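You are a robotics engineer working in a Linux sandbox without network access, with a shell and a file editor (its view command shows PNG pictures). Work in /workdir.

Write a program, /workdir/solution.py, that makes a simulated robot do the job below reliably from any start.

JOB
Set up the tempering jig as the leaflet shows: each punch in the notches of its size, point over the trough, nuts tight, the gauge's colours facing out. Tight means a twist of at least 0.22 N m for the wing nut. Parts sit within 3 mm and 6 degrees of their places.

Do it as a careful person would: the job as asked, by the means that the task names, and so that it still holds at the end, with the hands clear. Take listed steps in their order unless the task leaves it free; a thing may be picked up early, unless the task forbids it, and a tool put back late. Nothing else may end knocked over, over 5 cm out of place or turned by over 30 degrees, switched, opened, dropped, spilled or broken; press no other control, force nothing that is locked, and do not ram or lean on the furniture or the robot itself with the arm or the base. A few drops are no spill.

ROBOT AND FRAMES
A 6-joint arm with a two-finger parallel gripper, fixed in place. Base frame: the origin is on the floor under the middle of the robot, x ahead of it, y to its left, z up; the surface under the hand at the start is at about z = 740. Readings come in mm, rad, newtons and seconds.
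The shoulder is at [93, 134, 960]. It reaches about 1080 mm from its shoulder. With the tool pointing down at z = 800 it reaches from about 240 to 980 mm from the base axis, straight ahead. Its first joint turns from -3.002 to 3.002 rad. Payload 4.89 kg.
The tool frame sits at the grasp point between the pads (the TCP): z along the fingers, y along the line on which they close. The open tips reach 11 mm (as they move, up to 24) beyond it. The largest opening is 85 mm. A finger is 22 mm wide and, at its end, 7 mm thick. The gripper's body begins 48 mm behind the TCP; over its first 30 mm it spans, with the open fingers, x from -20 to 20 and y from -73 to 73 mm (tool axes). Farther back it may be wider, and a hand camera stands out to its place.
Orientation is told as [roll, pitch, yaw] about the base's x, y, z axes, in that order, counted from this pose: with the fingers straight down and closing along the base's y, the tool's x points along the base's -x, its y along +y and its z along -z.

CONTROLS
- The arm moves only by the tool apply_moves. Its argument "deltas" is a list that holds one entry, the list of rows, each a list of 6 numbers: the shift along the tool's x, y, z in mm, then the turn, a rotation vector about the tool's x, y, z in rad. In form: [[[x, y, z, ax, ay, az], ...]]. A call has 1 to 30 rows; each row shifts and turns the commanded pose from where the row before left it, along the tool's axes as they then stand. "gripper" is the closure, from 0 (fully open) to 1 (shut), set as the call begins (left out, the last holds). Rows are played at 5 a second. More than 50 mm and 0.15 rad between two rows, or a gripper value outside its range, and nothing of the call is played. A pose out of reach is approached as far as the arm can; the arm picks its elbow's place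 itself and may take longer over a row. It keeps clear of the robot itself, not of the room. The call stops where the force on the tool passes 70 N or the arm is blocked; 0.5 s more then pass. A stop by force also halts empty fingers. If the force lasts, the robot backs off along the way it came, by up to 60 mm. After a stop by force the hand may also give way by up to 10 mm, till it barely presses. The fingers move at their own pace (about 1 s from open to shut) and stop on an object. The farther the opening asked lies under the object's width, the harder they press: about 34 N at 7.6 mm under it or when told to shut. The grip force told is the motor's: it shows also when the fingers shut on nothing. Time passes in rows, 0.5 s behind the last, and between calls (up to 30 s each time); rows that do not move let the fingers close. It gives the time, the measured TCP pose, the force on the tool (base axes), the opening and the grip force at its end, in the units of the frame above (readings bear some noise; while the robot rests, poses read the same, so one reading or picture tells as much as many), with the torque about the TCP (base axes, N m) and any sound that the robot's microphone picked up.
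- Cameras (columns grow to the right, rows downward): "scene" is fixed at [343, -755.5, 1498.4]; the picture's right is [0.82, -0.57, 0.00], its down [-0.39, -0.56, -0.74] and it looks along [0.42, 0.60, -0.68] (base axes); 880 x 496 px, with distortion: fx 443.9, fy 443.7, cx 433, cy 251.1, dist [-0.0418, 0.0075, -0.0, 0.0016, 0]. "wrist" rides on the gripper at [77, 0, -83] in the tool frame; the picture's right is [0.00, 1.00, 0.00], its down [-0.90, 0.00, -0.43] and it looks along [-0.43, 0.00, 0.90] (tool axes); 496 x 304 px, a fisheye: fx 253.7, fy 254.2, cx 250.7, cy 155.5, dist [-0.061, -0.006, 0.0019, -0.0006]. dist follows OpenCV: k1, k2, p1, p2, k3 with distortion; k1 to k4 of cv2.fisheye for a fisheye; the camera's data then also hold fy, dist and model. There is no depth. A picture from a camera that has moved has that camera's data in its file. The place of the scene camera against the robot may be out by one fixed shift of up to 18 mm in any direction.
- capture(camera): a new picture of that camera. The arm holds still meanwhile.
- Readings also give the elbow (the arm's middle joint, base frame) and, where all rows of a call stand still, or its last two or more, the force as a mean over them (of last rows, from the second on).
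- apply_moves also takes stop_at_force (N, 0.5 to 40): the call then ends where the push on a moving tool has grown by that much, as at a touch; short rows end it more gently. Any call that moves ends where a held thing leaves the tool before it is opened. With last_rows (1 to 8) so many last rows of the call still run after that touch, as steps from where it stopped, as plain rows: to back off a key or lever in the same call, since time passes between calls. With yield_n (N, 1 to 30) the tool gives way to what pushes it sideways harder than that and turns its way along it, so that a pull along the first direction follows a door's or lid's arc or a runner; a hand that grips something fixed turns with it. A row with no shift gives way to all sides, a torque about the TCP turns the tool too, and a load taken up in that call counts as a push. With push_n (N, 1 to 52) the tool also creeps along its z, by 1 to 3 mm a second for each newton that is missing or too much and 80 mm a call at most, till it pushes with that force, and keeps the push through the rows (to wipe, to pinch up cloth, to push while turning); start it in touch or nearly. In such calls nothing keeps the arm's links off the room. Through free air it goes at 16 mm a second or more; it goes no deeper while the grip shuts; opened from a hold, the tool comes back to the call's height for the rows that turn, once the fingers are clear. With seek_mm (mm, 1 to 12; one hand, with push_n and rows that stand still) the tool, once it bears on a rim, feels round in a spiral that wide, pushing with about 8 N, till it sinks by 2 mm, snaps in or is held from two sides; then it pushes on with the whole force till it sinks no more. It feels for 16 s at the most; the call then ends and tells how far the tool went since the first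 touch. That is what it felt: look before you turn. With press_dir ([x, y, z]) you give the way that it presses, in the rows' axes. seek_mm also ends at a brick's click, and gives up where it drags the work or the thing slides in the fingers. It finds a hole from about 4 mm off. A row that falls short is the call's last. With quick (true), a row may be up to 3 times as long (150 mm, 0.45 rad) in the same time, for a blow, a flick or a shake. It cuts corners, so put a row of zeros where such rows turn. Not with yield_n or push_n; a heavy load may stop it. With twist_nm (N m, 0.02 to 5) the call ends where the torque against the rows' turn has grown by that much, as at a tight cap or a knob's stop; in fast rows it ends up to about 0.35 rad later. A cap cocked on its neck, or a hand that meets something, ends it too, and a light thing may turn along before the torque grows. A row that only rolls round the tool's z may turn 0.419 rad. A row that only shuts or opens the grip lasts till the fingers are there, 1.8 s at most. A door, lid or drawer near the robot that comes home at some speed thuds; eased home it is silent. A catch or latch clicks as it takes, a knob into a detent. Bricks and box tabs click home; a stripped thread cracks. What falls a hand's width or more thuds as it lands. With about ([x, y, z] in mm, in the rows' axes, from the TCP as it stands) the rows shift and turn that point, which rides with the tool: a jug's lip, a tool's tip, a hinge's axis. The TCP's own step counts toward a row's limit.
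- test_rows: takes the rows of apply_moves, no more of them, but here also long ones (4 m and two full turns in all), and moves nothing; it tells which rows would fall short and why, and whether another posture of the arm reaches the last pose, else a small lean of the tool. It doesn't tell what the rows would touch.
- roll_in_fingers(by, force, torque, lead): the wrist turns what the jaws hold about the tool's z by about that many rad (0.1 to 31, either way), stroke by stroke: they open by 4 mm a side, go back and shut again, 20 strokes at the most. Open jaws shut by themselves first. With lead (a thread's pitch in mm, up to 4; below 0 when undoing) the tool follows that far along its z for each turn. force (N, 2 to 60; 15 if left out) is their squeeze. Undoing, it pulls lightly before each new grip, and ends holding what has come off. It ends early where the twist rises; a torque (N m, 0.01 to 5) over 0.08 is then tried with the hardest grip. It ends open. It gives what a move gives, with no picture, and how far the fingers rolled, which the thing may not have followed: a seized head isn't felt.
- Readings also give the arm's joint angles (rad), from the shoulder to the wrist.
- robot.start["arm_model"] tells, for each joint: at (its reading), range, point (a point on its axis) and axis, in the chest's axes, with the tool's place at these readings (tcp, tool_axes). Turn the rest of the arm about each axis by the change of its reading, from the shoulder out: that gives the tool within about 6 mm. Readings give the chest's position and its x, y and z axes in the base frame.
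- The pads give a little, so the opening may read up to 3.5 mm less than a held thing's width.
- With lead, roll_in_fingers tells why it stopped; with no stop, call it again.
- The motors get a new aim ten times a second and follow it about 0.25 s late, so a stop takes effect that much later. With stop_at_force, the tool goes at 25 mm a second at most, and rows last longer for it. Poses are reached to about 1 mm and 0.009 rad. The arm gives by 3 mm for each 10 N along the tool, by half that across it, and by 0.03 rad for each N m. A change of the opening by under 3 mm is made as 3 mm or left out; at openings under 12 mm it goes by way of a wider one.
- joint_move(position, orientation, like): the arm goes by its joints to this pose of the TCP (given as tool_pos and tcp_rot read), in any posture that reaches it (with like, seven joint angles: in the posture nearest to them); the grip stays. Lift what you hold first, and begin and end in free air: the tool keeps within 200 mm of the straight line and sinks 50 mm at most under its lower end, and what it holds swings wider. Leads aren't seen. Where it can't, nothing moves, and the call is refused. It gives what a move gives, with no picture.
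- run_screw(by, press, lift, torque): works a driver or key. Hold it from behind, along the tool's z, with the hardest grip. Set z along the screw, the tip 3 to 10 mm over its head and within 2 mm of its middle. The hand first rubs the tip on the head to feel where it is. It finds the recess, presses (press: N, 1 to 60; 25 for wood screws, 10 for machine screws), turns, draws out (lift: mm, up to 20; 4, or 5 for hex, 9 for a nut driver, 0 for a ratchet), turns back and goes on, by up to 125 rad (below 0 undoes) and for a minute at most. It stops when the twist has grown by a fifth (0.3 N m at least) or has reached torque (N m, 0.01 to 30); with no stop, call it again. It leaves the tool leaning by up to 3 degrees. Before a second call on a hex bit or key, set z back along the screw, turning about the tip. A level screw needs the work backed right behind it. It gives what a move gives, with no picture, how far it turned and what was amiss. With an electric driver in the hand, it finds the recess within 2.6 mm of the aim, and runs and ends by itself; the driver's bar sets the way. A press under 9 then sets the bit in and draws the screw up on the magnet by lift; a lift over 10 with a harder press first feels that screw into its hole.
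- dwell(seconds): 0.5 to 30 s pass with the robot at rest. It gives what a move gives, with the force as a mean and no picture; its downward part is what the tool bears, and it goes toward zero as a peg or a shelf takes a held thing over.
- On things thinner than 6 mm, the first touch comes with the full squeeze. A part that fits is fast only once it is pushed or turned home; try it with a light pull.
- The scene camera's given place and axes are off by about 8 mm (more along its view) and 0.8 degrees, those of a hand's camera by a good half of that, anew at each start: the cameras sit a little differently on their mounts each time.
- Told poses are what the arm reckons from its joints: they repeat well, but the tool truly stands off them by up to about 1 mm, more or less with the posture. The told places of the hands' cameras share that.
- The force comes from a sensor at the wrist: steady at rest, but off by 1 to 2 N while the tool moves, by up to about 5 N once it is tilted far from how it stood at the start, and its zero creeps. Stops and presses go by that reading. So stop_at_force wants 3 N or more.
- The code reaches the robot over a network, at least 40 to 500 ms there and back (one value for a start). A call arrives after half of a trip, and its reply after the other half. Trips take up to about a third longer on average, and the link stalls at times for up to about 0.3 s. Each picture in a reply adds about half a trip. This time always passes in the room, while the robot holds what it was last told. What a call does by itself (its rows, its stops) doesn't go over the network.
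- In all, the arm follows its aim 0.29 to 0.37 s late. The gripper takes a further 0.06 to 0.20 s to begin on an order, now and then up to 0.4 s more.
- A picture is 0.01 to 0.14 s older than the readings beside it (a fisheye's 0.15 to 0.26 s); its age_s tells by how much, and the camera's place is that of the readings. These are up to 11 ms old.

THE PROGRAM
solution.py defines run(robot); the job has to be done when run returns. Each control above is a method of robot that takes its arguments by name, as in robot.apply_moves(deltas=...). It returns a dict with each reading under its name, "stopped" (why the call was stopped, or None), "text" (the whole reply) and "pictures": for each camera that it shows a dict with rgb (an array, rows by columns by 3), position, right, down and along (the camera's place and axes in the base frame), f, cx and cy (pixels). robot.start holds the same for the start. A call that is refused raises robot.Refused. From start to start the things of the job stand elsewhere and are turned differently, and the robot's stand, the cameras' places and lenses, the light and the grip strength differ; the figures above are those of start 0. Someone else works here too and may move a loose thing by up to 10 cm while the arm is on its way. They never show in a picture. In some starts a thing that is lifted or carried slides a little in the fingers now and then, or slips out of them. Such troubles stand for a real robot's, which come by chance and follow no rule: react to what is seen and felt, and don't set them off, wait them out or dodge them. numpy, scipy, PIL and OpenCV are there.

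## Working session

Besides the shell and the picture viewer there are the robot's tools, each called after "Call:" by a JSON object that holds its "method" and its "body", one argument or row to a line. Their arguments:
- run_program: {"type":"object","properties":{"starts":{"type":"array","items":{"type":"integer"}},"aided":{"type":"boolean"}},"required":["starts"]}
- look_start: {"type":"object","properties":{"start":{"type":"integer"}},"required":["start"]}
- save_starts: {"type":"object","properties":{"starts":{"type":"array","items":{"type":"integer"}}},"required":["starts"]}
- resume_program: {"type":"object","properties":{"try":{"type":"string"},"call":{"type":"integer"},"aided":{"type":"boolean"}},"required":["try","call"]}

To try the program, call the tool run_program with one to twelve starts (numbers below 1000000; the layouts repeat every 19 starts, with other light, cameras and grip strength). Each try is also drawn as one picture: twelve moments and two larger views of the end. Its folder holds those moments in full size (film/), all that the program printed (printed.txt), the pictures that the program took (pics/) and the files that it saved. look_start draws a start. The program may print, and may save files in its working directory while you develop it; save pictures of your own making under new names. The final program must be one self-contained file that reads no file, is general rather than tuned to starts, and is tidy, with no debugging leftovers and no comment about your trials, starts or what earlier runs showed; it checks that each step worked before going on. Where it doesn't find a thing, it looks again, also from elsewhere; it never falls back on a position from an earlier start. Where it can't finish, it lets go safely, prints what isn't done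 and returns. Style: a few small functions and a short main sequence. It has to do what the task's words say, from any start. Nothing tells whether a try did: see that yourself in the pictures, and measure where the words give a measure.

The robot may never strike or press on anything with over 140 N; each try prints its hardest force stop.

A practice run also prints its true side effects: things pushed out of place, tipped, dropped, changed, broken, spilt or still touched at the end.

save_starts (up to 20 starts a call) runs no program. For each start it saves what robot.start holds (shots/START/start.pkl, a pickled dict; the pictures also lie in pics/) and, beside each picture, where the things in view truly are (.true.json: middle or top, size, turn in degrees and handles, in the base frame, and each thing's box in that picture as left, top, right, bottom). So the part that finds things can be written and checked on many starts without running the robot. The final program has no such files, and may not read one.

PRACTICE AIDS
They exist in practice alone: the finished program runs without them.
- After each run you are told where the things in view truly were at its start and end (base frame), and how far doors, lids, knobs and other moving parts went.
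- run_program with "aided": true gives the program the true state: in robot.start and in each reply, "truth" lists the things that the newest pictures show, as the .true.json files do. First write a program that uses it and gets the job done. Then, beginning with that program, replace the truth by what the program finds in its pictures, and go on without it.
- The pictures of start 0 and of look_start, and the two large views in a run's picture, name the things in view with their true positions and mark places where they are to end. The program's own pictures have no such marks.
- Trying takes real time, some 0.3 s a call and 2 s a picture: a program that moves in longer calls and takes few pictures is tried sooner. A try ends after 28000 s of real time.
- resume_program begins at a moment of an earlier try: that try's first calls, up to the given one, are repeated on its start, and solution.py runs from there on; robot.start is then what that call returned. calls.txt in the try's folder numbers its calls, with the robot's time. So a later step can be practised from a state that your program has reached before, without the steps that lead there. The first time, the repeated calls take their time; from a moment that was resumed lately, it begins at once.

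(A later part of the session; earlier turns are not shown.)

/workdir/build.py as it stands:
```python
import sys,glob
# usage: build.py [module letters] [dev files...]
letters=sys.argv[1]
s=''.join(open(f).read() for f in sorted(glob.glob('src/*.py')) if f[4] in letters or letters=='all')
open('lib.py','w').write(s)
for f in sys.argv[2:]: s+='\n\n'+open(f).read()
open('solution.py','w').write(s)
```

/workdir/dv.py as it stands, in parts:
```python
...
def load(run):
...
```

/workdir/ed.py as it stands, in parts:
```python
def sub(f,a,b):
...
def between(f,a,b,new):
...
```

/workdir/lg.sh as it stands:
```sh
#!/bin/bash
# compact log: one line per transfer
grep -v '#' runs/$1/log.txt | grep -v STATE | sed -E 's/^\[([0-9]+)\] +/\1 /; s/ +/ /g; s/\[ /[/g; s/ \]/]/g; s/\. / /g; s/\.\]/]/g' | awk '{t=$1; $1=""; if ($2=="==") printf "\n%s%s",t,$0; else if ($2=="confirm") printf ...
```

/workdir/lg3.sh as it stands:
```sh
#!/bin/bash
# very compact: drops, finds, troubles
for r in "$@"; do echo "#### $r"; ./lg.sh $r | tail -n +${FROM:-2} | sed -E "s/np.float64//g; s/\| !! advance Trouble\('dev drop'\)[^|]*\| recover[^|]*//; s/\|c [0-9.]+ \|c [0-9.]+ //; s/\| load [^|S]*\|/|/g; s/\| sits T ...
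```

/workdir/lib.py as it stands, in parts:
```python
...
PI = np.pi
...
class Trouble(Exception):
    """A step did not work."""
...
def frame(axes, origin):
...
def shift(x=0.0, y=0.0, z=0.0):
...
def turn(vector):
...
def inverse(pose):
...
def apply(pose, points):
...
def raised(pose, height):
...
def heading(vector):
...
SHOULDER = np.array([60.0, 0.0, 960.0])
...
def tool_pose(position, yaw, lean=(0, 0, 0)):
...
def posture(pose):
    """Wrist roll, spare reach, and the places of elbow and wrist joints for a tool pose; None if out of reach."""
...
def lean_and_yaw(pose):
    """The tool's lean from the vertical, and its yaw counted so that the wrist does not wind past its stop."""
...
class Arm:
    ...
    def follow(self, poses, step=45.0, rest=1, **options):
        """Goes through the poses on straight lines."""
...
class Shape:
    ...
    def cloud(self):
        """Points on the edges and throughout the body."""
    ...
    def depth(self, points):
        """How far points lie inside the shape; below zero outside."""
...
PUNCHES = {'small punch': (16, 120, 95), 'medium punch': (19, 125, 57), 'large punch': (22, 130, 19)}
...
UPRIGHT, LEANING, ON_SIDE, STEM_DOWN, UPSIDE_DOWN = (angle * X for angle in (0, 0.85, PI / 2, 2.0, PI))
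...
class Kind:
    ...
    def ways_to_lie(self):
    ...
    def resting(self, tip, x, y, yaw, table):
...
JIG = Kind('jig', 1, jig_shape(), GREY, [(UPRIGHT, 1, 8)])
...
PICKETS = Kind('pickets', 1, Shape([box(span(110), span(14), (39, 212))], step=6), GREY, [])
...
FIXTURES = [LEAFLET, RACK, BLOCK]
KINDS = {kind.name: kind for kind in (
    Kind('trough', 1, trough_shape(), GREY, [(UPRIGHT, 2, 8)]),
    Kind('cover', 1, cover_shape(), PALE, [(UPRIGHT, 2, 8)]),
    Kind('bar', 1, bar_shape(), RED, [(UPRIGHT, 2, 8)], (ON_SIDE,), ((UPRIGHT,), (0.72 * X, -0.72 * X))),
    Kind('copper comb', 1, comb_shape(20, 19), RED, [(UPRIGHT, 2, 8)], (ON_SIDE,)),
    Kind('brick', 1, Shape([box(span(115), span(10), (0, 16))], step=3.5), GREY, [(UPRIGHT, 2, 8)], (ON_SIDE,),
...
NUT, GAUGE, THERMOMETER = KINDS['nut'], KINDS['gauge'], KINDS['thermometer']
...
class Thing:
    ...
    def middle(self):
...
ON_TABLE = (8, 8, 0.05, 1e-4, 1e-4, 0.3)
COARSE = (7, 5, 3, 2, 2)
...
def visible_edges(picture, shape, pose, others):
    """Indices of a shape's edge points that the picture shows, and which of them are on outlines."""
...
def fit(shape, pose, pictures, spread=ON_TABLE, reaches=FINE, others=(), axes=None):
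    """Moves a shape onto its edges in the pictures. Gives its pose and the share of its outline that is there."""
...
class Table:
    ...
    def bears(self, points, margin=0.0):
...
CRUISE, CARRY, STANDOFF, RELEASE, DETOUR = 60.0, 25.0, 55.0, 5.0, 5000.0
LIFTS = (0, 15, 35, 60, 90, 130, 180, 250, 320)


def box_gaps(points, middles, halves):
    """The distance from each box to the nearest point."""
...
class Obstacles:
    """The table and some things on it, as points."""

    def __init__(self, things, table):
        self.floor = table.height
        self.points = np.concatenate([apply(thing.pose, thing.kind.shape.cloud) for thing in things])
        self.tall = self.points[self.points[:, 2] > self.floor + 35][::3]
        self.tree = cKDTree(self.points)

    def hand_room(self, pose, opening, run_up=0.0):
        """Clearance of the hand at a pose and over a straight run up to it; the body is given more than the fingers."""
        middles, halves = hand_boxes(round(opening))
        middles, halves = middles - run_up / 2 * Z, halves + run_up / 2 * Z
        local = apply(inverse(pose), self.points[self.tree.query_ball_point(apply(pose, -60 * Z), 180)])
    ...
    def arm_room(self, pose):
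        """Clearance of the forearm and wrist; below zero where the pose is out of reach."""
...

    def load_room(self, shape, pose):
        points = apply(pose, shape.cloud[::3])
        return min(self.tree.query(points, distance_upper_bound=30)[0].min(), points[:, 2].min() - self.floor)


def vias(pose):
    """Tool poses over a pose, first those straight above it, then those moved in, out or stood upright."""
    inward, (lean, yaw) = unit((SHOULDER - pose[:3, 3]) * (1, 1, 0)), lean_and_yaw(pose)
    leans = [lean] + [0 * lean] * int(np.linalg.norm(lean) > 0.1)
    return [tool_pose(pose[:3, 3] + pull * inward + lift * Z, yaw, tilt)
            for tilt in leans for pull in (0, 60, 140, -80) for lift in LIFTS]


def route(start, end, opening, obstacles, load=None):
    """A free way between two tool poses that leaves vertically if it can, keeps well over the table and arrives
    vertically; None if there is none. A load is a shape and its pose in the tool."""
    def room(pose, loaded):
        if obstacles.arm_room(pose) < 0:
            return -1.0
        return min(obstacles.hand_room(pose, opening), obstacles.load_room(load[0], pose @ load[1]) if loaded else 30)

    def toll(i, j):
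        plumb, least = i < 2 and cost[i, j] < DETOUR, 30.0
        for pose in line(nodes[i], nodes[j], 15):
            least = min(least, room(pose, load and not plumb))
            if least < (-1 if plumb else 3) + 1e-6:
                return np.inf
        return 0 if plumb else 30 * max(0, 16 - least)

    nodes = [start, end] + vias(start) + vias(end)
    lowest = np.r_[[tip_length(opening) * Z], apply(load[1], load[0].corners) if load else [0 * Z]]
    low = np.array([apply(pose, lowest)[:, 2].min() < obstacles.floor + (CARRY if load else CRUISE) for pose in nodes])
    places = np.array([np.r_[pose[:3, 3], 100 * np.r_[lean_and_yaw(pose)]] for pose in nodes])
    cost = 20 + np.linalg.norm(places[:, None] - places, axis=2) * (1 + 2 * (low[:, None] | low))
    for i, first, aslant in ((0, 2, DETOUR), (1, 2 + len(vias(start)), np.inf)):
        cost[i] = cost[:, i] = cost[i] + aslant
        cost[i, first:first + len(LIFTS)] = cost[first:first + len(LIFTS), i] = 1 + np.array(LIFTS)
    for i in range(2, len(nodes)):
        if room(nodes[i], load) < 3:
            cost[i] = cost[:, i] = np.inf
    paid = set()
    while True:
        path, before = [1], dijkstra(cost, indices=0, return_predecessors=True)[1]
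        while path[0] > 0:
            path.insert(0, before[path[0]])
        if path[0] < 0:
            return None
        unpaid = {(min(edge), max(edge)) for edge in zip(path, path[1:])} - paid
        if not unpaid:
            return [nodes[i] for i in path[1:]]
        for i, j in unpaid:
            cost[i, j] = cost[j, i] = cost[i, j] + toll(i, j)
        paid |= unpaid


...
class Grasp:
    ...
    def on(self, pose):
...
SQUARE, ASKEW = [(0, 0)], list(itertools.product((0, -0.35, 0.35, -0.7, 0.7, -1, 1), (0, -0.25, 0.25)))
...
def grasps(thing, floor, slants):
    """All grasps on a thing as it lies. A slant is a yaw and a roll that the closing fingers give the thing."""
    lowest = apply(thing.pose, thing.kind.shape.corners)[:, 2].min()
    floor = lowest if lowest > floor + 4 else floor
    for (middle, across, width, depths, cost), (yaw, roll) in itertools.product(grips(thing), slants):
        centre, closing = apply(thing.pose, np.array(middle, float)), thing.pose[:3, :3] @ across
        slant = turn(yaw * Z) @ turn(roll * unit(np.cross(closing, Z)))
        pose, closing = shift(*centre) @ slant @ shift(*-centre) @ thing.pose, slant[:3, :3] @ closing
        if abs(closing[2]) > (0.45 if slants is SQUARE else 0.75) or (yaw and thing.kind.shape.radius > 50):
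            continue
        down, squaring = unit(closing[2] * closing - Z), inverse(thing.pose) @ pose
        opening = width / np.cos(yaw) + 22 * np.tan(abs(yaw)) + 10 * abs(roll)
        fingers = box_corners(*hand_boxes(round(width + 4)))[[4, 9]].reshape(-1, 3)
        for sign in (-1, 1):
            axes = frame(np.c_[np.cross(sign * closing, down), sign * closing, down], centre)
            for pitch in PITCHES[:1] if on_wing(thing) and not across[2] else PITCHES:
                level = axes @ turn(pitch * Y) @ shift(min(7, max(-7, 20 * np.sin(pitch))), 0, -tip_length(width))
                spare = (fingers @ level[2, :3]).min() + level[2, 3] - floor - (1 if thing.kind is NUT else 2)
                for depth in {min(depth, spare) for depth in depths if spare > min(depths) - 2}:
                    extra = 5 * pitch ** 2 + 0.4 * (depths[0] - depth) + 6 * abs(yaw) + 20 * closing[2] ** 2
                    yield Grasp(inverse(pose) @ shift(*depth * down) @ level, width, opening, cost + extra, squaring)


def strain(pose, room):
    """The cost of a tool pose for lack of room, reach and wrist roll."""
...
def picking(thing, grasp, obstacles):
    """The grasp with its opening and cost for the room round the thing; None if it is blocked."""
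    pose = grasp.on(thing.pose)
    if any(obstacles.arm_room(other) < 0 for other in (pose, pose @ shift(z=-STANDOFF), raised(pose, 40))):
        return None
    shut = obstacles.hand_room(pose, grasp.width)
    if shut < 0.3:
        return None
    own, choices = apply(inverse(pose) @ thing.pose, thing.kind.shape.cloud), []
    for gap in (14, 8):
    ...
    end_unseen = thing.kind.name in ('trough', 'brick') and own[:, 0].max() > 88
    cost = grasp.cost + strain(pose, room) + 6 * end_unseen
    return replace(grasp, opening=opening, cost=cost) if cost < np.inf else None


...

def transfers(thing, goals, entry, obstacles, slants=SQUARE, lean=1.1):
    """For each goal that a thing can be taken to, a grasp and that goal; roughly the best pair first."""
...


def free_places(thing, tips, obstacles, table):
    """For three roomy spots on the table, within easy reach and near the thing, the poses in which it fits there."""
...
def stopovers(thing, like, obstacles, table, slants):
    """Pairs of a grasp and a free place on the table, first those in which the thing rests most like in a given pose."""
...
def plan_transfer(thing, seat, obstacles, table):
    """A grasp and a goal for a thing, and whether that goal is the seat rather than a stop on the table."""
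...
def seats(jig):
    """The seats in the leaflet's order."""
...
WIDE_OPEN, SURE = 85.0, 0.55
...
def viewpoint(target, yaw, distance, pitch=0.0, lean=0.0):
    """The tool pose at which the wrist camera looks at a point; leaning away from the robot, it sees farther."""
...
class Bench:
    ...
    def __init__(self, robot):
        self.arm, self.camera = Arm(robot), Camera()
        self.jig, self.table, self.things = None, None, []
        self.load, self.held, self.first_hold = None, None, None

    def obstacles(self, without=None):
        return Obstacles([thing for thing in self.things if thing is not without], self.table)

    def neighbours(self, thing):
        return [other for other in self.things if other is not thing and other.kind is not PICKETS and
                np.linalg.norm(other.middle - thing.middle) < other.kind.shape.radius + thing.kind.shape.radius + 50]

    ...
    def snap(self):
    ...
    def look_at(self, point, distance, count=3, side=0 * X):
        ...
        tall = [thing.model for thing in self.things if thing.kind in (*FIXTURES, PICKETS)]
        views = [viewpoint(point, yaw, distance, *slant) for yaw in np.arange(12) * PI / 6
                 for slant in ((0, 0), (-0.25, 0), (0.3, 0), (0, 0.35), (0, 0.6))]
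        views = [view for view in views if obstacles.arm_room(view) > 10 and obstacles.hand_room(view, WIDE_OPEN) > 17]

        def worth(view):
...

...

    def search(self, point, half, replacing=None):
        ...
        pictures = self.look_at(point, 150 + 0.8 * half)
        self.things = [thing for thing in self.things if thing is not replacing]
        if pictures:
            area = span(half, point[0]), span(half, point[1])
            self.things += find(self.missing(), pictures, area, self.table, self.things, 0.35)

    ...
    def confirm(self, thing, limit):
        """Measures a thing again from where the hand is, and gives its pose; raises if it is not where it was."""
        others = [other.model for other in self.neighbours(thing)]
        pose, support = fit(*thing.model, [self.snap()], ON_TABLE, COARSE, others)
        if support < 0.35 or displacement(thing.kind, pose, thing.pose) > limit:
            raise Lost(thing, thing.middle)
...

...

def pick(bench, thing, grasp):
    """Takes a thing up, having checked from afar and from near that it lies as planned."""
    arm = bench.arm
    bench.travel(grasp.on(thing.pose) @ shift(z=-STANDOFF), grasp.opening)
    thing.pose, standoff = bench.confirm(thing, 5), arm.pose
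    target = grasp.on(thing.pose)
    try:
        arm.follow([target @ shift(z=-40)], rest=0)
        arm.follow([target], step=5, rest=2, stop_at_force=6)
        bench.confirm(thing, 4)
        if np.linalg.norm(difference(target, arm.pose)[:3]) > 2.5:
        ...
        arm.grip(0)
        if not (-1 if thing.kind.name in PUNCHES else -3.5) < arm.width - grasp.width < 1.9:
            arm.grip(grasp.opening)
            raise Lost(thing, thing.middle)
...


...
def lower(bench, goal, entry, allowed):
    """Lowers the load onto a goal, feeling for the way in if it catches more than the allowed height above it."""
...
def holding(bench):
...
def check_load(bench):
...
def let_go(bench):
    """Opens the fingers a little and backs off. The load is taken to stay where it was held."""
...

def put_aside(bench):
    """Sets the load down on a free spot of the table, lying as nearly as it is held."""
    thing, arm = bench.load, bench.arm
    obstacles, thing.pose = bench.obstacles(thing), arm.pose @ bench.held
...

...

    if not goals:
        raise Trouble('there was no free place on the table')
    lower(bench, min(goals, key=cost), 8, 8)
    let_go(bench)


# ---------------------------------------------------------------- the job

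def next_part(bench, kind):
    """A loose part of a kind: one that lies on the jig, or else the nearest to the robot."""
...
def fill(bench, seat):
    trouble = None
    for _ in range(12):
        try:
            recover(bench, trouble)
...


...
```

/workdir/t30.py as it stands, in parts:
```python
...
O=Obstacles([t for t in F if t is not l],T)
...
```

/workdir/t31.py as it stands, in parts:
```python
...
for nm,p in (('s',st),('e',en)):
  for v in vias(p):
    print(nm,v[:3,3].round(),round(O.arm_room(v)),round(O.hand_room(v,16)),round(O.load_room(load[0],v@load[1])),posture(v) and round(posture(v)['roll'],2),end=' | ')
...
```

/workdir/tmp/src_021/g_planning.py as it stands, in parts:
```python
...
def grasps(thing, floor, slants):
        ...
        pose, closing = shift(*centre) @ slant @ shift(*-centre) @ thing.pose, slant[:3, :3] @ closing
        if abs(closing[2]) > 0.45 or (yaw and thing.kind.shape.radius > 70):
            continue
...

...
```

View /workdir/tmp/a.png

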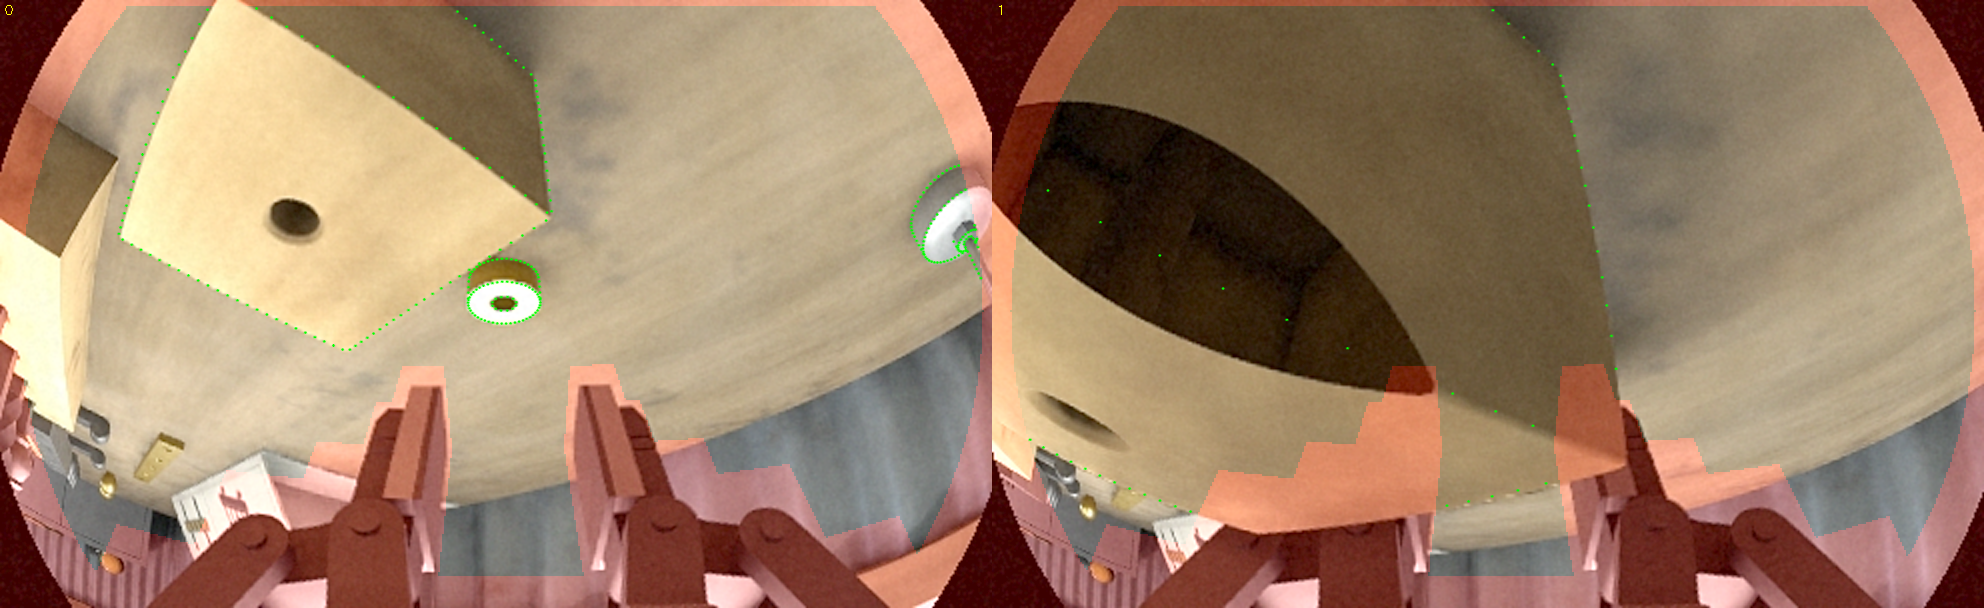

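```bash
cd /workdir && cat ed.py && cp -r src tmp/src_024 && cat > tmp/e7.py <<'E'
from ed import *
sub(G,"(yaw and thing.kind.shape.radius > 50)","(yaw and thing.kind.shape.radius > 70)")
sub(G,'''    """The table and some things on it, as points."""

    def __init__(self, things, table):
        self.floor = table.height
''','''    """The table and some things on it, as points, and the tool poses at which grasps have come to nothing."""

    def __init__(self, things, table, tried=()):
        self.floor, self.tried = table.height, tried
''')
sub(G,'''    """The grasp with its opening and cost for the room round the thing; None if it is blocked."""
    pose = grasp.on(thing.pose)
    if any(obstacles.arm_room(other) < 0 for other in (pose, pose @ shift(z=-STANDOFF), raised(pose, 40))):
        return None
''','''    """The grasp with its opening and cost for the room round the thing; None if it is blocked or keeps failing."""
    pose = grasp.on(thing.pose)
    failures = sum(abs((pose - other)[:3] / (0.3, 0.3, 0.3, 15)).max() < 1 for other in obstacles.tried)
    if failures > 2 or any(obstacles.arm_room(other) < 0 for other in (pose, pose @ shift(z=-STANDOFF), raised(pose, 40))):
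        return None
    squared = apply(thing.pose @ grasp.squaring, thing.kind.shape.cloud[::3])
    if grasp.opening > grasp.width + 5 and obstacles.tree.query(squared)[0].min() < 4:
        return None
''')
sub(G,"strain(pose, room) + 6 * end_unseen","strain(pose, room) + 6 * end_unseen + 5 * failures ** 2")
sub(G,"slants=SQUARE, lean=1.1)","slants=SQUARE, lean=1.15)")
sub(G,'''LIFTS = (0, 15, 35, 60, 90, 130, 180, 250, 320)
''','''LIFTS = (0, 15, 35, 60, 90, 130, 180, 250, 320)
PULLS = [(0, 0), (60, 0), (140, 0), (-80, 0)]
SIDESTEPS = PULLS + [(25, 0)] + list(itertools.product((0, 50), (-60, -20, 20, 60)))
''')
sub(G,'''def vias(pose):
    """Tool poses over a pose, first those straight above it, then those moved in, out or stood upright."""
''','''def vias(pose, pulls):
    """Tool poses over a pose, first those straight above it, then those pulled in and aside or stood upright."""
''')
sub(G,'''    return [tool_pose(pose[:3, 3] + pull * inward + lift * Z, yaw, tilt)
            for tilt in leans for pull in (0, 60, 140, -80) for lift in LIFTS]''','''    return [tool_pose(pose[:3, 3] + pull * inward + aside * np.cross(Z, inward) + lift * Z, yaw, tilt)
            for tilt in leans for pull, aside in pulls for lift in LIFTS]''')
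sub(G,"def route(start, end, opening, obstacles, load=None):","def route(start, end, opening, obstacles, load=None, pulls=PULLS):")
sub(G,"nodes = [start, end] + vias(start) + vias(end)","nodes = [start, end] + vias(start, pulls) + vias(end, pulls)")
sub(G,"2 + len(vias(start))","2 + len(vias(start, pulls))")
sub(G,'''        if path[0] < 0:
            return None
''','''        if path[0] < 0:
            return route(start, end, opening, obstacles, load, SIDESTEPS) if pulls is PULLS else None
''')
sub(H,'''        self.jig, self.table, self.things = None, None, []
''','''        self.jig, self.table, self.things, self.tried = None, None, [], []
''')
sub(H,"if thing is not without], self.table)","if thing is not without], self.table, self.tried)")
sub(H,'''        views = [viewpoint(point, yaw, distance, *slant) for yaw in np.arange(12) * PI / 6
                 for slant in ((0, 0), (-0.25, 0), (0.3, 0), (0, 0.35), (0, 0.6))]
        views = [view for view in views if obstacles.arm_room(view) > 10 and obstacles.hand_room(view, WIDE_OPEN) > 17]
''','''        for far in distance + np.arange(4) * 40:
            views = [viewpoint(point, yaw, far, *slant) for yaw in np.arange(12) * PI / 6
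                     for slant in ((0, 0), (-0.25, 0), (0.3, 0), (0, 0.35), (0, 0.6))]
            views = [view for view in views if obstacles.arm_room(view) > 10 and obstacles.hand_room(view, WIDE_OPEN) > 17]
            if len(views) > count:
                break
''')
sub(H,'''        self.things = [thing for thing in self.things if thing is not replacing]
        if pictures:
''','''        if pictures:
            self.things = [thing for thing in self.things if thing is not replacing]
''')
sub(H,'''        others = [other.model for other in self.neighbours(thing)]
        pose, support = fit(*thing.model, [self.snap()], ON_TABLE, COARSE, others)
''','''        picture, others = self.snap(), [other.model for other in self.neighbours(thing)]
        if len(visible_edges(picture, *thing.model, others)[0]) < 25:
            return thing.pose
        pose, support = fit(*thing.model, [picture], ON_TABLE, COARSE, others)
''')
sub(H,'''other.kind.shape.radius + thing.kind.shape.radius + 50]''','''other.kind.shape.radius + thing.kind.shape.radius + 100]''')
sub(I,'''        if not (-1 if thing.kind.name in PUNCHES else -3.5) < arm.width - grasp.width < 1.9:
''','''        give = 1 if thing.kind.name in PUNCHES else 9.5 if thing.kind is NUT and abs(grasp.tool[2, 1]) > 0.7 else 3.5
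        if not -give < arm.width - grasp.width < 1.9:
''')
sub(I,'''def put_aside(bench):
    """Sets the load down on a free spot of the table, lying as nearly as it is held."""
''','''def put_aside(bench):
    """Sets the load down on a free spot of the table, lying as nearly as it is held, or else right where it is."""
''')
sub(I,'''    if not goals:
        raise Trouble('there was no free place on the table')
    lower(bench, min(goals, key=cost), 8, 8)
    let_go(bench)
''','''    try:
        if not goals:
            raise Trouble('there was no free place on the table')
        lower(bench, min(goals, key=cost), 8, 8)
    except Trouble:
        check_load(bench)
        arm.follow([raised(arm.pose, bench.table.height - arm.pose[2, 3])], step=4, stop_at_force=4)
    let_go(bench)
''')
sub(J,'''    pick(bench, thing, grasp)
''','''    bench.tried.append(grasp.on(thing.pose))
    pick(bench, thing, grasp)
''')
sub(J,'''    trouble = None
    for _ in range(12):
''','''    trouble, bench.tried = None, []
    for _ in range(16):
''')
sub(J,'''    arm = bench.arm
    if bench.load and holding(bench):
        with contextlib.suppress(Trouble):
            put_aside(bench)
    if bench.load and holding(bench):
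        arm.follow([raised(arm.pose, bench.table.height - arm.pose[2, 3])], step=4, stop_at_force=4)
        let_go(bench)
    arm.follow(''','''    arm = bench.arm
    if bench.load and holding(bench):
        with contextlib.suppress(Trouble):
            put_aside(bench)
    arm.follow(''')
E
PYTHONPATH=. python tmp/e7.py && python build.py all && export OMP_NUM_THREADS=1 OPENBLAS_NUM_THREADS=1 && sed -i 's/for v in vias(p)/for v in []/' t31.py && time python t31.py | tail -12 && python t30.py 024_start51 seek817 s16 | tail -6
```

```text
def sub(f,a,b):
    s=open(f).read();assert s.count(a)==1,(f,a,s.count(a));open(f,'w').write(s.replace(a,b))
def between(f,a,b,new):
    s=open(f).read();i=s.index(a);j=s.index(b,i) if b else len(s);open(f,'w').write(s[:i]+new+s[j:])
A,B,C,D,E,F,G,H,I,J=['src/'+n+'.py' for n in('a_geometry','b_arm','c_shapes','d_parts','e_camera','f_finding','g_planning','h_bench','i_handling','j_main')]
       [   0.46,    0.89,    0.02, -480.34],
       [  -0.34,    0.2 ,   -0.92,  798.91],
       [   0.  ,    0.  ,    0.  ,    1.  ]]), array([[  -0.82,    0.42,    0.39,  830.51],
       [   0.46,    0.89,    0.02, -366.07],
       [  -0.34,    0.2 ,   -0.92,  873.91],
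       [   0.  ,    0.  ,    0.  ,    1.  ]]), array([[ -0.53,  -0.85,   0.01, 440.18],
       [ -0.78,   0.49,   0.39,  90.97],
       [ -0.34,   0.2 ,  -0.92, 806.91],
       [  0.  ,   0.  ,   0.  ,   1.  ]]), array([[ -0.53,  -0.85,   0.01, 440.18],
       [ -0.78,   0.49,   0.39,  90.97],
       [ -0.34,   0.2 ,  -0.92, 791.91],
       [  0.  ,   0.  ,   0.  ,   1.  ]])]
(array([-0.35, -0.  , -0.  ]), array([0.35, 0.  , 0.  ]), array([-0.5, -0. , -0. ]), array([0.5, 0. , 0. ])) 48 [ 520.  -420.   743.9] 0
(array([-0.35, -0.  , -0.  ]), array([0.35, 0.  , 0.  ]), array([-0.5, -0. , -0. ]), array([0.5, 0. , 0. ])) 48 [ 520.  -520.   743.9] 0
(array([-0.35, -0.  , -0.  ]), array([0.35, 0.  , 0.  ]), array([-0.5, -0. , -0. ]), array([0.5, 0. , 0. ])) 48 [ 420.  -420.   743.9] 0
(array([1.57, 0.  , 0.  ]),) 12 [ 520.   -420.    749.38] 12
(array([1.57, 0.  , 0.  ]),) 12 [ 520.   -520.    749.38] 12
(array([1.57, 0.  , 0.  ]),) 12 [ 420.   -420.    749.38] 12
real	0m14.681s
user	0m13.027s
sys	0m0.302s
```

```bash
cd /workdir && cat >> t30.py <<'E'
gs=[picking(b,g,O) for g in grasps(b,O.floor,SQUARE) if g.width>30];gs=[g for g in gs if g]
goals=next(free_places(b,b.kind.ways_to_lie[0],O,T))
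for g in gs[:1]:
  for goal in goals:
    p=goal@g.tool;l=np.degrees(np.arccos(-p[2,2]))
    if l<70: print(round(l),p[:3,3].round(),p[:3,0].round(2),round(O.arm_room(p)),round(O.hand_room(p,g.width+RELEASE,STANDOFF),1),posture(p) and round(posture(p)['roll'],2))
E
export OMP_NUM_THREADS=1 OPENBLAS_NUM_THREADS=1; python t30.py 024_start51 seek817 s16 | tail -13
```

```text
(array([1.57, 0.  , 0.  ]),) 12 [ 420.   -420.    749.38] 12
62 [ 515. -415.  769.] [-0.    0.49 -0.87] -17 -30.6 0.36
62 [ 513. -418.  769.] [-0.25  0.42 -0.87] -17 -30.6 -0.03
62 [ 513. -422.  769.] [-0.43  0.24 -0.87] 11 -30.6 -0.61
62 [ 515. -425.  769.] [-0.49 -0.   -0.87] -1 -30.6 None
62 [ 518. -427.  769.] [-0.42 -0.25 -0.87] 40 -30.6 -2.35
62 [ 522. -427.  769.] [-0.24 -0.43 -0.87] 40 -30.6 -2.67
62 [ 525. -425.  769.] [ 0.   -0.49 -0.87] -6 -30.6 -2.88
62 [ 527. -422.  769.] [ 0.25 -0.42 -0.87] -1 -30.6 None
62 [ 527. -418.  769.] [ 0.43 -0.24 -0.87] -1 -30.6 None
62 [ 525. -415.  769.] [ 0.49  0.   -0.87] 11 -30.6 2.68
62 [ 522. -413.  769.] [ 0.42  0.25 -0.87] -1 -30.6 None
62 [ 518. -413.  769.] [ 0.24  0.43 -0.87] 11 -30.6 0.93
```

```bash
cd /workdir && cat > tmp/e8.py <<'E'
from ed import *
between(G,"def first_step(","def plan_transfer(",'''def outcomes(kind, goal, table):
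    """Ways in which a thing may come to rest when let go: turned a little, upright if it was tilted, and a nut on its
    side rolled onto one wing."""
    if goal[2, 2] > 0.7:
        goal = kind.resting(UPRIGHT, *goal[:2, 3], heading(goal[:3, 0]), table.height)
    roll = 0.3 * (kind is NUT and goal[2, 2] < 0.7)
    return [Thing(kind, frame(turn(0.1 * side * Z)[:3, :3] @ goal[:3, :3], goal[:3, 3]) @ turn(side * roll * Z))
            for side in (-1, 1)]


def first_step(thing, seat, obstacles, table, stops, slants=SQUARE):
    """A grasp and goal from which the seat is reached with that many stops on the table; None if there is none."""
    if stops == 0:
        return next(transfers(thing, seat.poses, seat.entry, obstacles, lean=0.02 if thing.kind is NUT else 0.8), None)
    ways = stopovers(thing, seat.poses[0] if stops == 1 else thing.pose, obstacles, table, slants)
    for grasp, goal in itertools.islice(ways, 36):
        if all(first_step(rested, seat, obstacles, table, stops - 1) for rested in outcomes(thing.kind, goal, table)):
            return grasp, goal
    return None


''')
E
PYTHONPATH=. python tmp/e8.py && python build.py all && cat > t9.py <<'E'
from dv import *
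import sys
def desc(T):
    l,y=lean_and_yaw(T);return f'{np.degrees(np.linalg.norm(l)):.0f}'
K={k.name:k for k in [JIG,PICKETS,*FIXTURES,*KINDS.values()]}
def work(s):
    cv2.setNumThreads(1);rng=np.random.default_rng(s)
    d=pickle.load(open(f'tmp/old/found{s%19}.pkl','rb'))
    F=[Thing(K[n],p,m) for n,p,m in d['things']];T=d['outline'];out=[];t0=time.time();here=tool_pose((600,0,1000),0)
    for seat in seats(F[0].pose):
        c=[f for f in F if f.kind is seat.kind and not f.placed]
        if not c: out.append(seat.kind.name+':MISSING');continue
        th=min(c,key=lambda f:np.linalg.norm(f.middle-SHOULDER));O=Obstacles([f for f in F if f is not th],T);txt=seat.kind.name[:4]+':'
        if s>=19:
            for _ in range(50):
                p=shift(*rng.uniform(-70,70,2))@th.pose;q=apply(p,th.kind.shape.cloud)
                if O.tree.query(q)[0].min()>15 and T.bears(q,10).all(): th.pose=p;break
        for k in range(4):
            t=time.process_time();p=plan_transfer(th,seat,O,T)
            if p is None: txt+=f'NOPLAN{th.middle[:2].round()}';break
            g,goal,fin=p;a=g.on(th.pose);b=goal@g.tool
            r1=route(here,a@shift(z=-STANDOFF),g.opening,Obstacles(F,T));r2=route(raised(a,12),raised(b,seat.entry+12 if fin else 20),g.width,O,(th.kind.shape,inverse(g.tool)))
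            here=b@shift(z=-STANDOFF);t=time.process_time()-t
            txt+=f"{desc(a)}/{desc(b)}"+('' if r1 else '!R1')+('' if r2 else '!R2')+(f'w{g.width:.0f}' if th.kind.name in('trough','thermometer','nut') else '')+('s' if not np.allclose(g.squaring,np.eye(4)) else '')+(f'({t:.0f}s)' if t>8 else '')+('' if fin else '>')
            if fin:break
            th.pose=outcomes(th.kind,goal,T)[rng.integers(2)].pose
        th.pose=goal if p and fin else seat.poses[0];th.placed=True
        if '>' in txt or 'NO' in txt or '!' in txt or '(' in txt: out.append(txt)
    print(s,round(time.time()-t0),' '.join(out),flush=True)
if __name__=='__main__':
    from multiprocessing import Pool
    Pool(2).map(work,list(eval(sys.argv[1])),1)
E
export OMP_NUM_THREADS=1 OPENBLAS_NUM_THREADS=1; timeout 570 python t9.py '[3,4,7,15,1,10,13,16,18,12,0,2,5,6,8,9,11,14,17]'
```

```text
4 46 smal:45/45s>0/12 nut:30/31w39>0/0w16 nut:30/32w39>0/0w16 ther:10/15w44>30/35w44
3 86 medi:38/38s>0/0 coll:NOPLAN[ 814. -357.] nut:30/31w39>0/0w16 nut:20/41w39>0/0w16 ther:45/59w44>30/35w44
7 57 smal:30/30s(9s)>0/12 nut:30/31w39>0/0w16 nut:30/32w39>0/0w16
15 43 medi:24/20s>0/0 nut:30/31w39>0/0w16 nut:30/32w39>0/0w16
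1 82 nut:30/31w39>0/0w16 nut:20/17w20(23s)>0/63w39>0/0w16 ther:24/24w44>30/35w44
10 64 large punch:MISSING nut:20/42w39>0/0w16 nut:0/3w20(10s)>0/63w39>0/0w16 ther:38/41w6(13s)>30/61w6>45/45w44
16 42 nut:30/32w39>0/0w16 nut:20/20w39>0/63w39>0/0w16
13 56 nut:30/31w39>0/0w16 nut:20/19w20(13s)>0/63w39>0/0w16
18 58 nut:30/32w39>0/0w16 nut:0/3w20>0/63w39>0/0w16 ther:34/38w44>30/35w44
12 67 nut:0/1w39>0/63w39>0/0w16 nut:30/31w39>0/0w16 ther:NOPLAN[1088. -218.]
2 52 medi:0/0>0/0 nut:20/41w39>0/0w16 nut:30/31w39>0/0w16 ther:2/1w44>30/35w44
0 76 nut:30/32w39>0/0w16 nut:20/20w39(21s)>0/63w39>0/0w16 ther:45/45w6>45/45w44
5 41 nut:30/31w39>0/0w16 nut:30/32w39>0/0w16 ther:45/47w6>45/45w44
6 42 nut:30/32w39>0/0w16 nut:30/31w39>0/0w16
9 40 nut:30/32w39>0/0w16 nut:30/31w39>0/0w16
8 56 nut:30/31w39>0/0w16 nut:10/51w39(11s)>0/0w16 ther:10/16w44>30/35w44
11 41 nut:30/31w39>0/0w16 nut:30/31w39>0/0w16
14 48 nut:30/32w39>0/0w16 nut:30/32w39>0/0w16
17 38 nut:30/31w39>0/0w16 nut:30/31w39>0/0w16
```

```bash
cd /workdir && cat > t33.py <<'E'
from t9 import *
d=pickle.load(open(f'tmp/old/found3.pkl','rb'))
F=[Thing(K[n],p,m) for n,p,m in d['things']];T=d['outline']
for f in F: print(f.kind.name,f.middle.round(),round(f.merit,2),round(np.degrees(heading(f.pose[:3,0]))),end=' | ')
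E
export OMP_NUM_THREADS=1 OPENBLAS_NUM_THREADS=1; python t33.py; ls shots/3/pics shots/12/pics; for r in 017_start3 018_start3 022_start22 023_start22; do ./lg.sh $r | grep "== collar" | cut -c1-200; done
```

```text
jig [ 695. -105.  785.] 0.66 0 | leaflet [ 981. -105.  873.] 0.7 -90 | block [ 800. -495.  763.] 0.64 0 | rack [ 711. -689.  760.] 0.51 90 | pickets [ 711. -689.  866.] 1.0 90 | cover [846. 376. 757.] 0.82 169 | brick [618. 100. 749.] 0.8 175 | steel comb [682. 193. 758.] 0.76 2 | copper comb [802. 150. 750.] 0.71 1 | bar [775. 253. 751.] 0.71 170 | trough [843. -63. 749.] 0.66 88 | gauge [541. -17. 755.] 0.76 79 | large punch [ 487. -165.  751.] 0.72 138 | large punch [ 463. -253.  752.] 0.7 -172 | small punch [ 788. -304.  749.] 0.7 -168 | medium punch [ 973. -522.  750.] 0.68 30 | medium punch [ 511. -355.  750.] 0.66 90 | small punch [ 677. -400.  749.] 0.65 -94 | collar [ 643. -492.  745.] 0.8 0 | sleeve [ 536. -607.  762.] 0.73 -5 | nut [ 621. -411.  748.] 0.72 30 | nut [ 557. -323.  749.] 0.7 -100 | thermometer [ 809. -391.  774.] 0.65 -1 | sleeve [ 776. -430.  762.] 0.59 3 | collar [ 814. -357.  745.] 0.48 1 | shots/12/pics:
000_scene.json
000_scene.png
000_scene.true.json
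000_wrist.json
000_wrist.png
000_wrist.true.json

shots/3/pics:
000_scene.json
000_scene.png
000_scene.true.json
000_wrist.json
000_wrist.png
000_wrist.true.json
479 == collar [643 -492 745] (True, 23, 37, 0, 0, array([725., -240., 801])) |c 0.78 |c 0.8 |w21.2 | load [0 0 -0.2 -0 33.6 0] sup 0.7 0.71 |low [0.4 0.3 1.3 | sits True [0.1 -0 0.7 -0.2 -4.8 0.8] 0.8
509 == collar [814 -357 745] (False, 23, 47, 20, 20, array([560., -520., 741])) |c 0.88 |c 0.75 |w22.8 | load [3.1 0 0.5 -0 -107.9 -0] sup 0.66 0.7 |low [-0.6 0.3 0.3
529 == collar [560 -520 745] (True, 23, 37, 0, 0, array([725., 30., 802])) |c 0.89 |c 0.79 |w21.2 | load [1.3 0 0.6 0 -52 0] sup 0.8 0.81 |low [0.1 -0.1 0.3 | sits True [0.1 0.9 0.9 -16.1 3.4 0.2] 0.8
```

Call:
{"method": "look_start", "body": {
  "start": 3
}}

```text
time_s: 0.0
tool_pos: [642.6, -40.7, 1032.8]
tcp_rot: [0.0, 0.0, 0.0]
wrist_force: [0.0, 0.0, 0.0]
torque: [0.0, 0.0, 0.0]
gripper_width: 85.2
grasp_force: 0.0
joint angles: [-0.302, 0.211, 0.0, 1.618, 1.831, 1.571, -0.302]
elbow: [146.9, -20.0, 1375.1]
chest position: [0.2, -0.1, 960.1]
chest axes: [[1.0, 0.0004, 0.0], [-0.0004, 1.0, 0.0], [0.0, 0.0, 1.0]]
pictures: runs/025_start3/pics/000_scene.png, runs/025_start3/pics/000_wrist.png
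```

View /workdir/runs/025_start3/pics/000_scene.png

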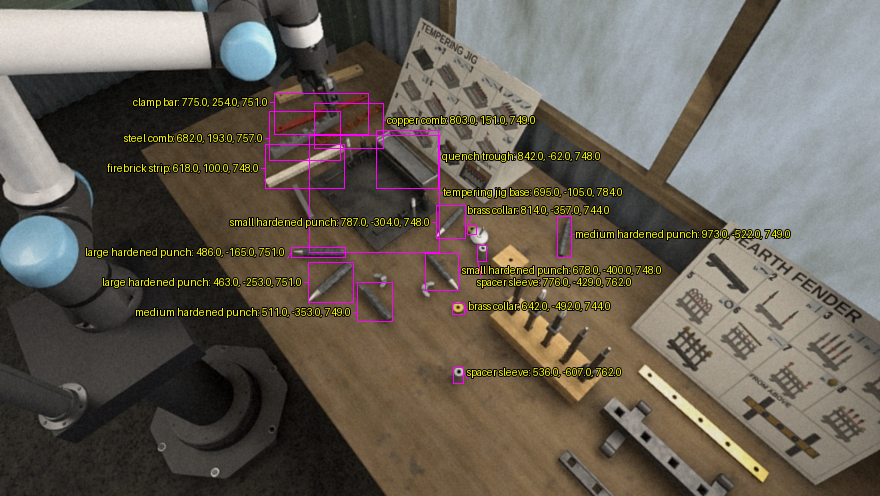

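```bash
cd /workdir && cat > tmp/e9.py <<'E'
from ed import *
sub(G,'''    squared = apply(thing.pose @ grasp.squaring, thing.kind.shape.cloud[::3])
    if grasp.opening > grasp.width + 5 and obstacles.tree.query(squared)[0].min() < 4:
        return None
''','''    if grasp.opening > grasp.width + 5 and obstacles.pierce(thing.kind.shape, thing.pose @ grasp.squaring):
        return None
''')
sub(G,'''    def load_room(self, shape, pose):
''','''    def pierce(self, shape, pose):
        near = self.points[self.tree.query_ball_point(apply(pose, shape.middle), shape.radius)]
        return (shape.depth(apply(inverse(pose), near)) > 1.5).any()

    def load_room(self, shape, pose):
''')
E
PYTHONPATH=. python tmp/e9.py && python build.py all && export OMP_NUM_THREADS=1 OPENBLAS_NUM_THREADS=1; timeout 570 python t9.py '[3,4,7,15]'; python t28.py runs/023_start22/$(ls runs/023_start22 | grep seek | sort -V | tail -1); tail -3 runs/023_start22/calls.txt; grep STATE runs/023_start22/log.txt | tail -2;  ./lg.sh 023_start22 | tail -4 | cut -c1-300
```

```text
4 26 smal:45/45s>0/12 nut:30/31w39>0/0w16 nut:30/32w39>0/0w16 ther:10/15w44>30/35w44
3 37 medi:38/38s>0/0 coll:20/20s(10s)>0/0 nut:30/31w39>0/0w16 nut:20/41w39>0/0w16 ther:45/59w44>30/35w44
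7 30 smal:30/30s>0/12 nut:30/31w39>0/0w16 nut:30/32w39>0/0w16
15 24 medi:24/20s>0/0 nut:30/31w39>0/0w16 nut:30/32w39>0/0w16
023_start22/seek534.pkl small punch 0.56 [ 742. -263.  748.] [0.   0.04 1.  ] None 27s
533 1615.6 s apply_moves
534 1615.9 s capture
535 1647.8 s apply_moves
[773] STATE s3 call 290
[905] STATE s4 call 340
1627 == small punch [737 -264 749] (False, 16, 78, 22, 22, [400.0, -520.0, 749.0]) |c 0.73 |c 0.69 | !! pick Lost('the small punch was lost') 0.69 | recover the small punch was lost [739.8 -286.7 812.2] 77.9 | fallen small punch[744, -264, 748]:0.57 [0 0.03 1] [0.59 0.96 0.74 0.29]
1744 == small punch [744 -264 748] (False, 16, 78, 22, 22, [400.0, -520.0, 749.0]) |c 0.76 |c 0.68 | !! pick Lost('the small punch was lost') 0.68 | recover the small punch was lost [719.1 -288 814.3] 78.5 | fallen small punch[742, -263, 748]:0.56 [0 0.04 1] [0.58 0.95 0.89 0.3]
1872 == small punch [742 -263 748] None | !! advance Trouble('the small punch could not be reached') 0.51 | recover the small punch could not be reached [811.8 -263.1 874.8] 85.3
1919 == small punch [742 -263 748] None | !! advance Trouble('the small punch could not be reached') 0.51
```

```bash
cd /workdir && for r in 023_start25 023_start39; do tail -2 runs/$r/calls.txt; grep STATE runs/$r/log.txt | tail -2; ./lg.sh $r | tail -3 | cut -c1-400; done; cat dev/opt.py; cat > dev/opt.py <<'E'
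_run=run
def run(robot):
    global RESUME,SKIP
    t=robot.start['time_s']
    late=('sleeve','bar','collar','nut','cover','gauge','thermometer')
    for (t0,path,skip) in CASES:
        if abs(t-t0)<3: RESUME,SKIP='/workdir/runs/'+path,skip
    _run(robot)
CASES=[(1647.8,'023_start22/s4.pkl',('medium punch','large punch','sleeve','bar','collar','nut','cover','gauge','thermometer'))]
E
python build.py all dev/harness.py dev/trace.py dev/opt.py
```

```text
813 1834.5 s capture
814 1855.2 s apply_moves
[1683] STATE s11 call 741
[1780] STATE s12 call 789
1844 == bar [692 79 802] None | !! advance Trouble('the bar could not be reached') 0.29 | recover the bar could not be reached [667.6 35.3 869.5] 85.2
1844 == bar [692 79 802] None | !! advance Trouble('the bar could not be reached') 0.29 | recover the bar could not be reached [667.6 35.3 869.5] 85.2
1844 == bar [692 79 802] None | !! advance Trouble('the bar could not be reached') 0.29
778 1762.1 s capture
779 1793.6 s apply_moves
[1551] STATE s10 call 707
[1628] STATE s11 call 753
1820 == sleeve [638 -126 764] None | !! advance Trouble('the sleeve could not be reached') 0.5 | recover the sleeve could not be reached [691.4 -180.8 888.6] 85.1
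1844 == sleeve [638 -126 764] None | !! advance Trouble('the sleeve could not be reached') 0.5 | recover the sleeve could not be reached [691.4 -180.8 888.6] 85.1
1859 == sleeve [638 -126 764] None | !! advance Trouble('the sleeve could not be reached') 0.5
G['screw_down']=lambda b,t:None
_sits=G['sits'];G['sits']=lambda b,t,g:True if t.kind is NUT else _sits(b,t,g)
```

Call:
{"method": "resume_program", "body": {
  "try": "023_start22",
  "call": 535,
  "aided": true
}}

```text
start 22: the program ran to its end; ended at 2589 s after 387 calls; force stops 0; side effects: none; picture: runs/026_start22/film.png
truly, at the start (base frame, mm): tempering jig base middle [695.0, -105.0, 784.0], turned -90.0 degrees; firebrick strip middle [618.0, 100.0, 748.0], turned 175.0 degrees; copper comb middle [803.0, 151.0, 749.0], turned 1.0 degrees; steel comb middle [682.0, 193.0, 757.0], turned 2.0 degrees; quench trough middle [842.0, -62.0, 748.0], turned -92.0 degrees; small hardened punch middle [787.0, -304.0, 748.0], turned -168.0 degrees; medium hardened punch middle [511.0, -353.0, 749.0], turned 90.0 degrees; large hardened punch middle [486.0, -165.0, 751.0], turned 138.0 degrees; large hardened punch middle [463.0, -253.0, 751.0], turned -172.0 degrees; medium hardened punch middle [973.0, -522.0, 749.0], turned 30.0 degrees; small hardened punch middle [678.0, -400.0, 748.0], turned -94.0 degrees; clamp bar middle [775.0, 254.0, 751.0], turned -10.0 degrees; spacer sleeve middle [536.0, -607.0, 762.0], turned 106.0 degrees; brass collar middle [642.0, -492.0, 744.0], turned 105.0 degrees; spacer sleeve middle [776.0, -429.0, 762.0], turned 117.0 degrees; brass collar middle [814.0, -357.0, 744.0], turned -136.0 degrees
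truly, at the end (base frame, mm): tempering jig base middle [697.0, -105.0, 784.0], turned -89.0 degrees; firebrick strip middle [754.0, -104.0, 758.0], turned -89.0 degrees; copper comb middle [754.0, -105.0, 775.0], turned -89.0 degrees; steel comb middle [710.0, -105.0, 767.0], turned -89.0 degrees; quench trough middle [655.0, -106.0, 758.0], turned 91.0 degrees; small hardened punch middle [722.0, -10.0, 785.0], turned -180.0 degrees; medium hardened punch middle [511.0, -353.0, 749.0], turned 90.0 degrees; large hardened punch middle [486.0, -165.0, 751.0], turned 138.0 degrees; large hardened punch middle [463.0, -253.0, 751.0], turned -172.0 degrees; medium hardened punch middle [973.0, -522.0, 749.0], turned 30.0 degrees; small hardened punch middle [725.0, -200.0, 785.0], turned -179.0 degrees; clamp bar middle [775.0, 254.0, 751.0], turned -10.0 degrees; spacer sleeve middle [536.0, -607.0, 762.0], turned 106.0 degrees; brass collar middle [642.0, -492.0, 744.0], turned 105.0 degrees; spacer sleeve middle [776.0, -429.0, 762.0], turned 117.0 degrees; brass collar middle [814.0, -357.0, 744.0], turned -136.0 degrees
The jig is set up.
```

```bash
cd /workdir; W=420 FROM=1 ./lg3.sh 026_start22; grep -A7 "drag" runs/026_start22/log.txt | cut -c1-240 | head -40
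```

```text
#### 026_start22

1 == small punch [678 -400 749] (True, 16, 30, 0, 11) | !! confirm Lost('the small punch could not be got hold of') 0.01 | fallen small punch[743, -262, 748]:0.54 [0.01 0.01 1]
68 == small punch [743 -262 748] None | drag | !! advance Lost('the small punch could not be got hold of') 0.27 | fallen small punch[711, -274, 749]:0.53 [0 0 1]
120 == small punch [711 -274 749] (True, 16, 30, 22, 20) | !! pick Lost('the small punch could not be got hold of') 0.63 | fallen small punch[717, -267, 749]:0.57 [0 0 1]
205 == small punch [717 -267 749] (False, 16, 26, 14, 0) |w16.3 | fallen small punch[401, -519, 749]:0.63 [0 -0 1]
245 == small punch [401 -519 749] (True, 16, 30, 0, 11) |w16.0 | sits False [-3.4 0.8 0.4 -22.2 -4.1 14.8] 0.7 | !! advance Trouble('the small punch does not sit in its place') 0.4 
278 == small punch [726 -201 786] (True, 16, 30, 31, 31) |w16.0 | sits False [-3.6 0.9 -0 -23.2 -2.7 12.6] 0.67 | !! advance Trouble('the small punch does not sit in its place') 0.42 
310 == small punch [726 -201 786] (True, 16, 30, 31, 32) |w16.0 | sits False [-3.2 0.9 0.2 -26.8 0.7 13.5] 0.71 | !! advance Trouble('the small punch does not sit in its place') 0.45 
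343 == small punch [725 -201 786] (True, 16, 30, 13, 15) |w16.0 | sits False [-3.4 1 0.1 -26.2 -0.2 13.9] 0.71 | !! advance Trouble('the small punch does not sit in its place') 0.42 
377 == small punch [726 -201 786] (True, 16, 30, 39, 39) |w16.0 | sits False [-3.8 0.9 0.4 -120.1 8.5 13] 0.66 | !! advance Trouble('the small punch does not sit in its place') 0.44 
418 == small punch [726 -201 786] (True, 16, 30, 38, 38) |w16.3 | sits False [-3.4 0.3 -0.1 19.2 -13.2 2.5] 0.66 | !! advance Trouble('the small punch does not sit in its place') 0.43 
464 == small punch [726 -200 786] (True, 16, 30, 45, 45) |w16.0 | sits False [-3.4 0.8 0.1 15.7 -7.6 11.4] 0.66 | !! advance Trouble('the small punch does not sit in its place') 0.49 
497 == small punch [726 -201 786] (True, 16, 30, 30, 29) |w16.0 | sits False [-3.2 0.2 -0.1 4.8 0.9 -0.5] 0.67 | !! advance Trouble('the small punch does not sit in its place') 0.43 
534 == small punch [725 -200 786] (True, 16, 30, 45, 44) |w16.0 | sits False [-4.1 0.5 0.8 13 -6.1 5.9] 0.66 | !! advance Trouble('the small punch does not sit in its place') 0.44 
566 == small punch [726 -200 786] (True, 16, 30, 45, 45) |w15.6 | sits False [-3.2 0.7 0.3 31.8 -11.4 9.9] 0.69 | !! advance Trouble('the small punch does not sit in its place') 0.48 
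610 == small punch [725 -201 786] (True, 16, 30, 16, 15) |w16.7 |OK
678 == small punch [788 -304 749] (True, 16, 24, 0, 11) | !! confirm Lost('the small punch could not be got hold of') 0.21 | fallen small punch[789, -307, 749]:0.55 [0 0 1]
721 == small punch [789 -307 749] (True, 16, 30, 20, 22) |w16.0 |OK
[68]   drag
[79] #352 t1715 apply {'gripper': 1.0, 'rows': 30, 'sum': [47.89, 25.48, 44.14, 0.03, 0.14, -3.55]} -> p[746.5, -301.5, 851.3] r[0.257, 0.0, 0.41] F[1.0, -0.4, -0.4] M[0.02, 0.12, -0.04] w0.0 g26.5  
[81] #353 t1718 apply {'gripper': 1.0, 'rows': 9, 'sum': [-12.26, 4.28, 23.92, -0.04, -0.01, -0.63]} -> p[752.1, -283.8, 830.3] r[0.237, -0.181, 1.026] F[1.0, -0.8, -0.3] M[0.07, 0.11, -0.01] w0.0 g26.9  {'mean force': [1.08, -0.91, -0.4]}
[83] #354 t1723 apply {'stop_at_force': 4, 'rows': 21, 'sum': [0.04, 0.48, 58.8, -0.0, -0.0, -0.0]} -> p[746.7, -269.2, 779.6] r[0.237, -0.18, 1.026] F[1.0, -0.9, 1.3] M[0.02, 0.11, -0.04] w0.0 g26.5 stopped in row 21: the force on the tool
[85] #355 t1727 apply {'push_n': 7, 'rows': 15, 'sum': [35.66, 17.98, -2.33, -0.0, -0.0, 0.0]} -> p[714.2, -289.3, 777.2] r[0.233, -0.183, 1.025] F[3.7, -1.6, 5.5] M[0.13, 0.1, -0.06] w0.0 g26.8  
[86] #356 t1729 apply {'rows': 6, 'sum': [-1.22, -0.04, -52.91, 0.0, -0.0, 0.0]} -> p[719.2, -302.5, 824.7] r[0.237, -0.18, 1.026] F[1.1, -0.4, 0.0] M[0.01, 0.14, -0.04] w0.0 g26.3  {'mean force': [0.92, -0.57, 0.12]}
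[86] !! advance Lost('the small punch could not be got hold of') 0.27
[86] recover the small punch could not be got hold of [ 719.2 -302.5  824.7] 0.0
```

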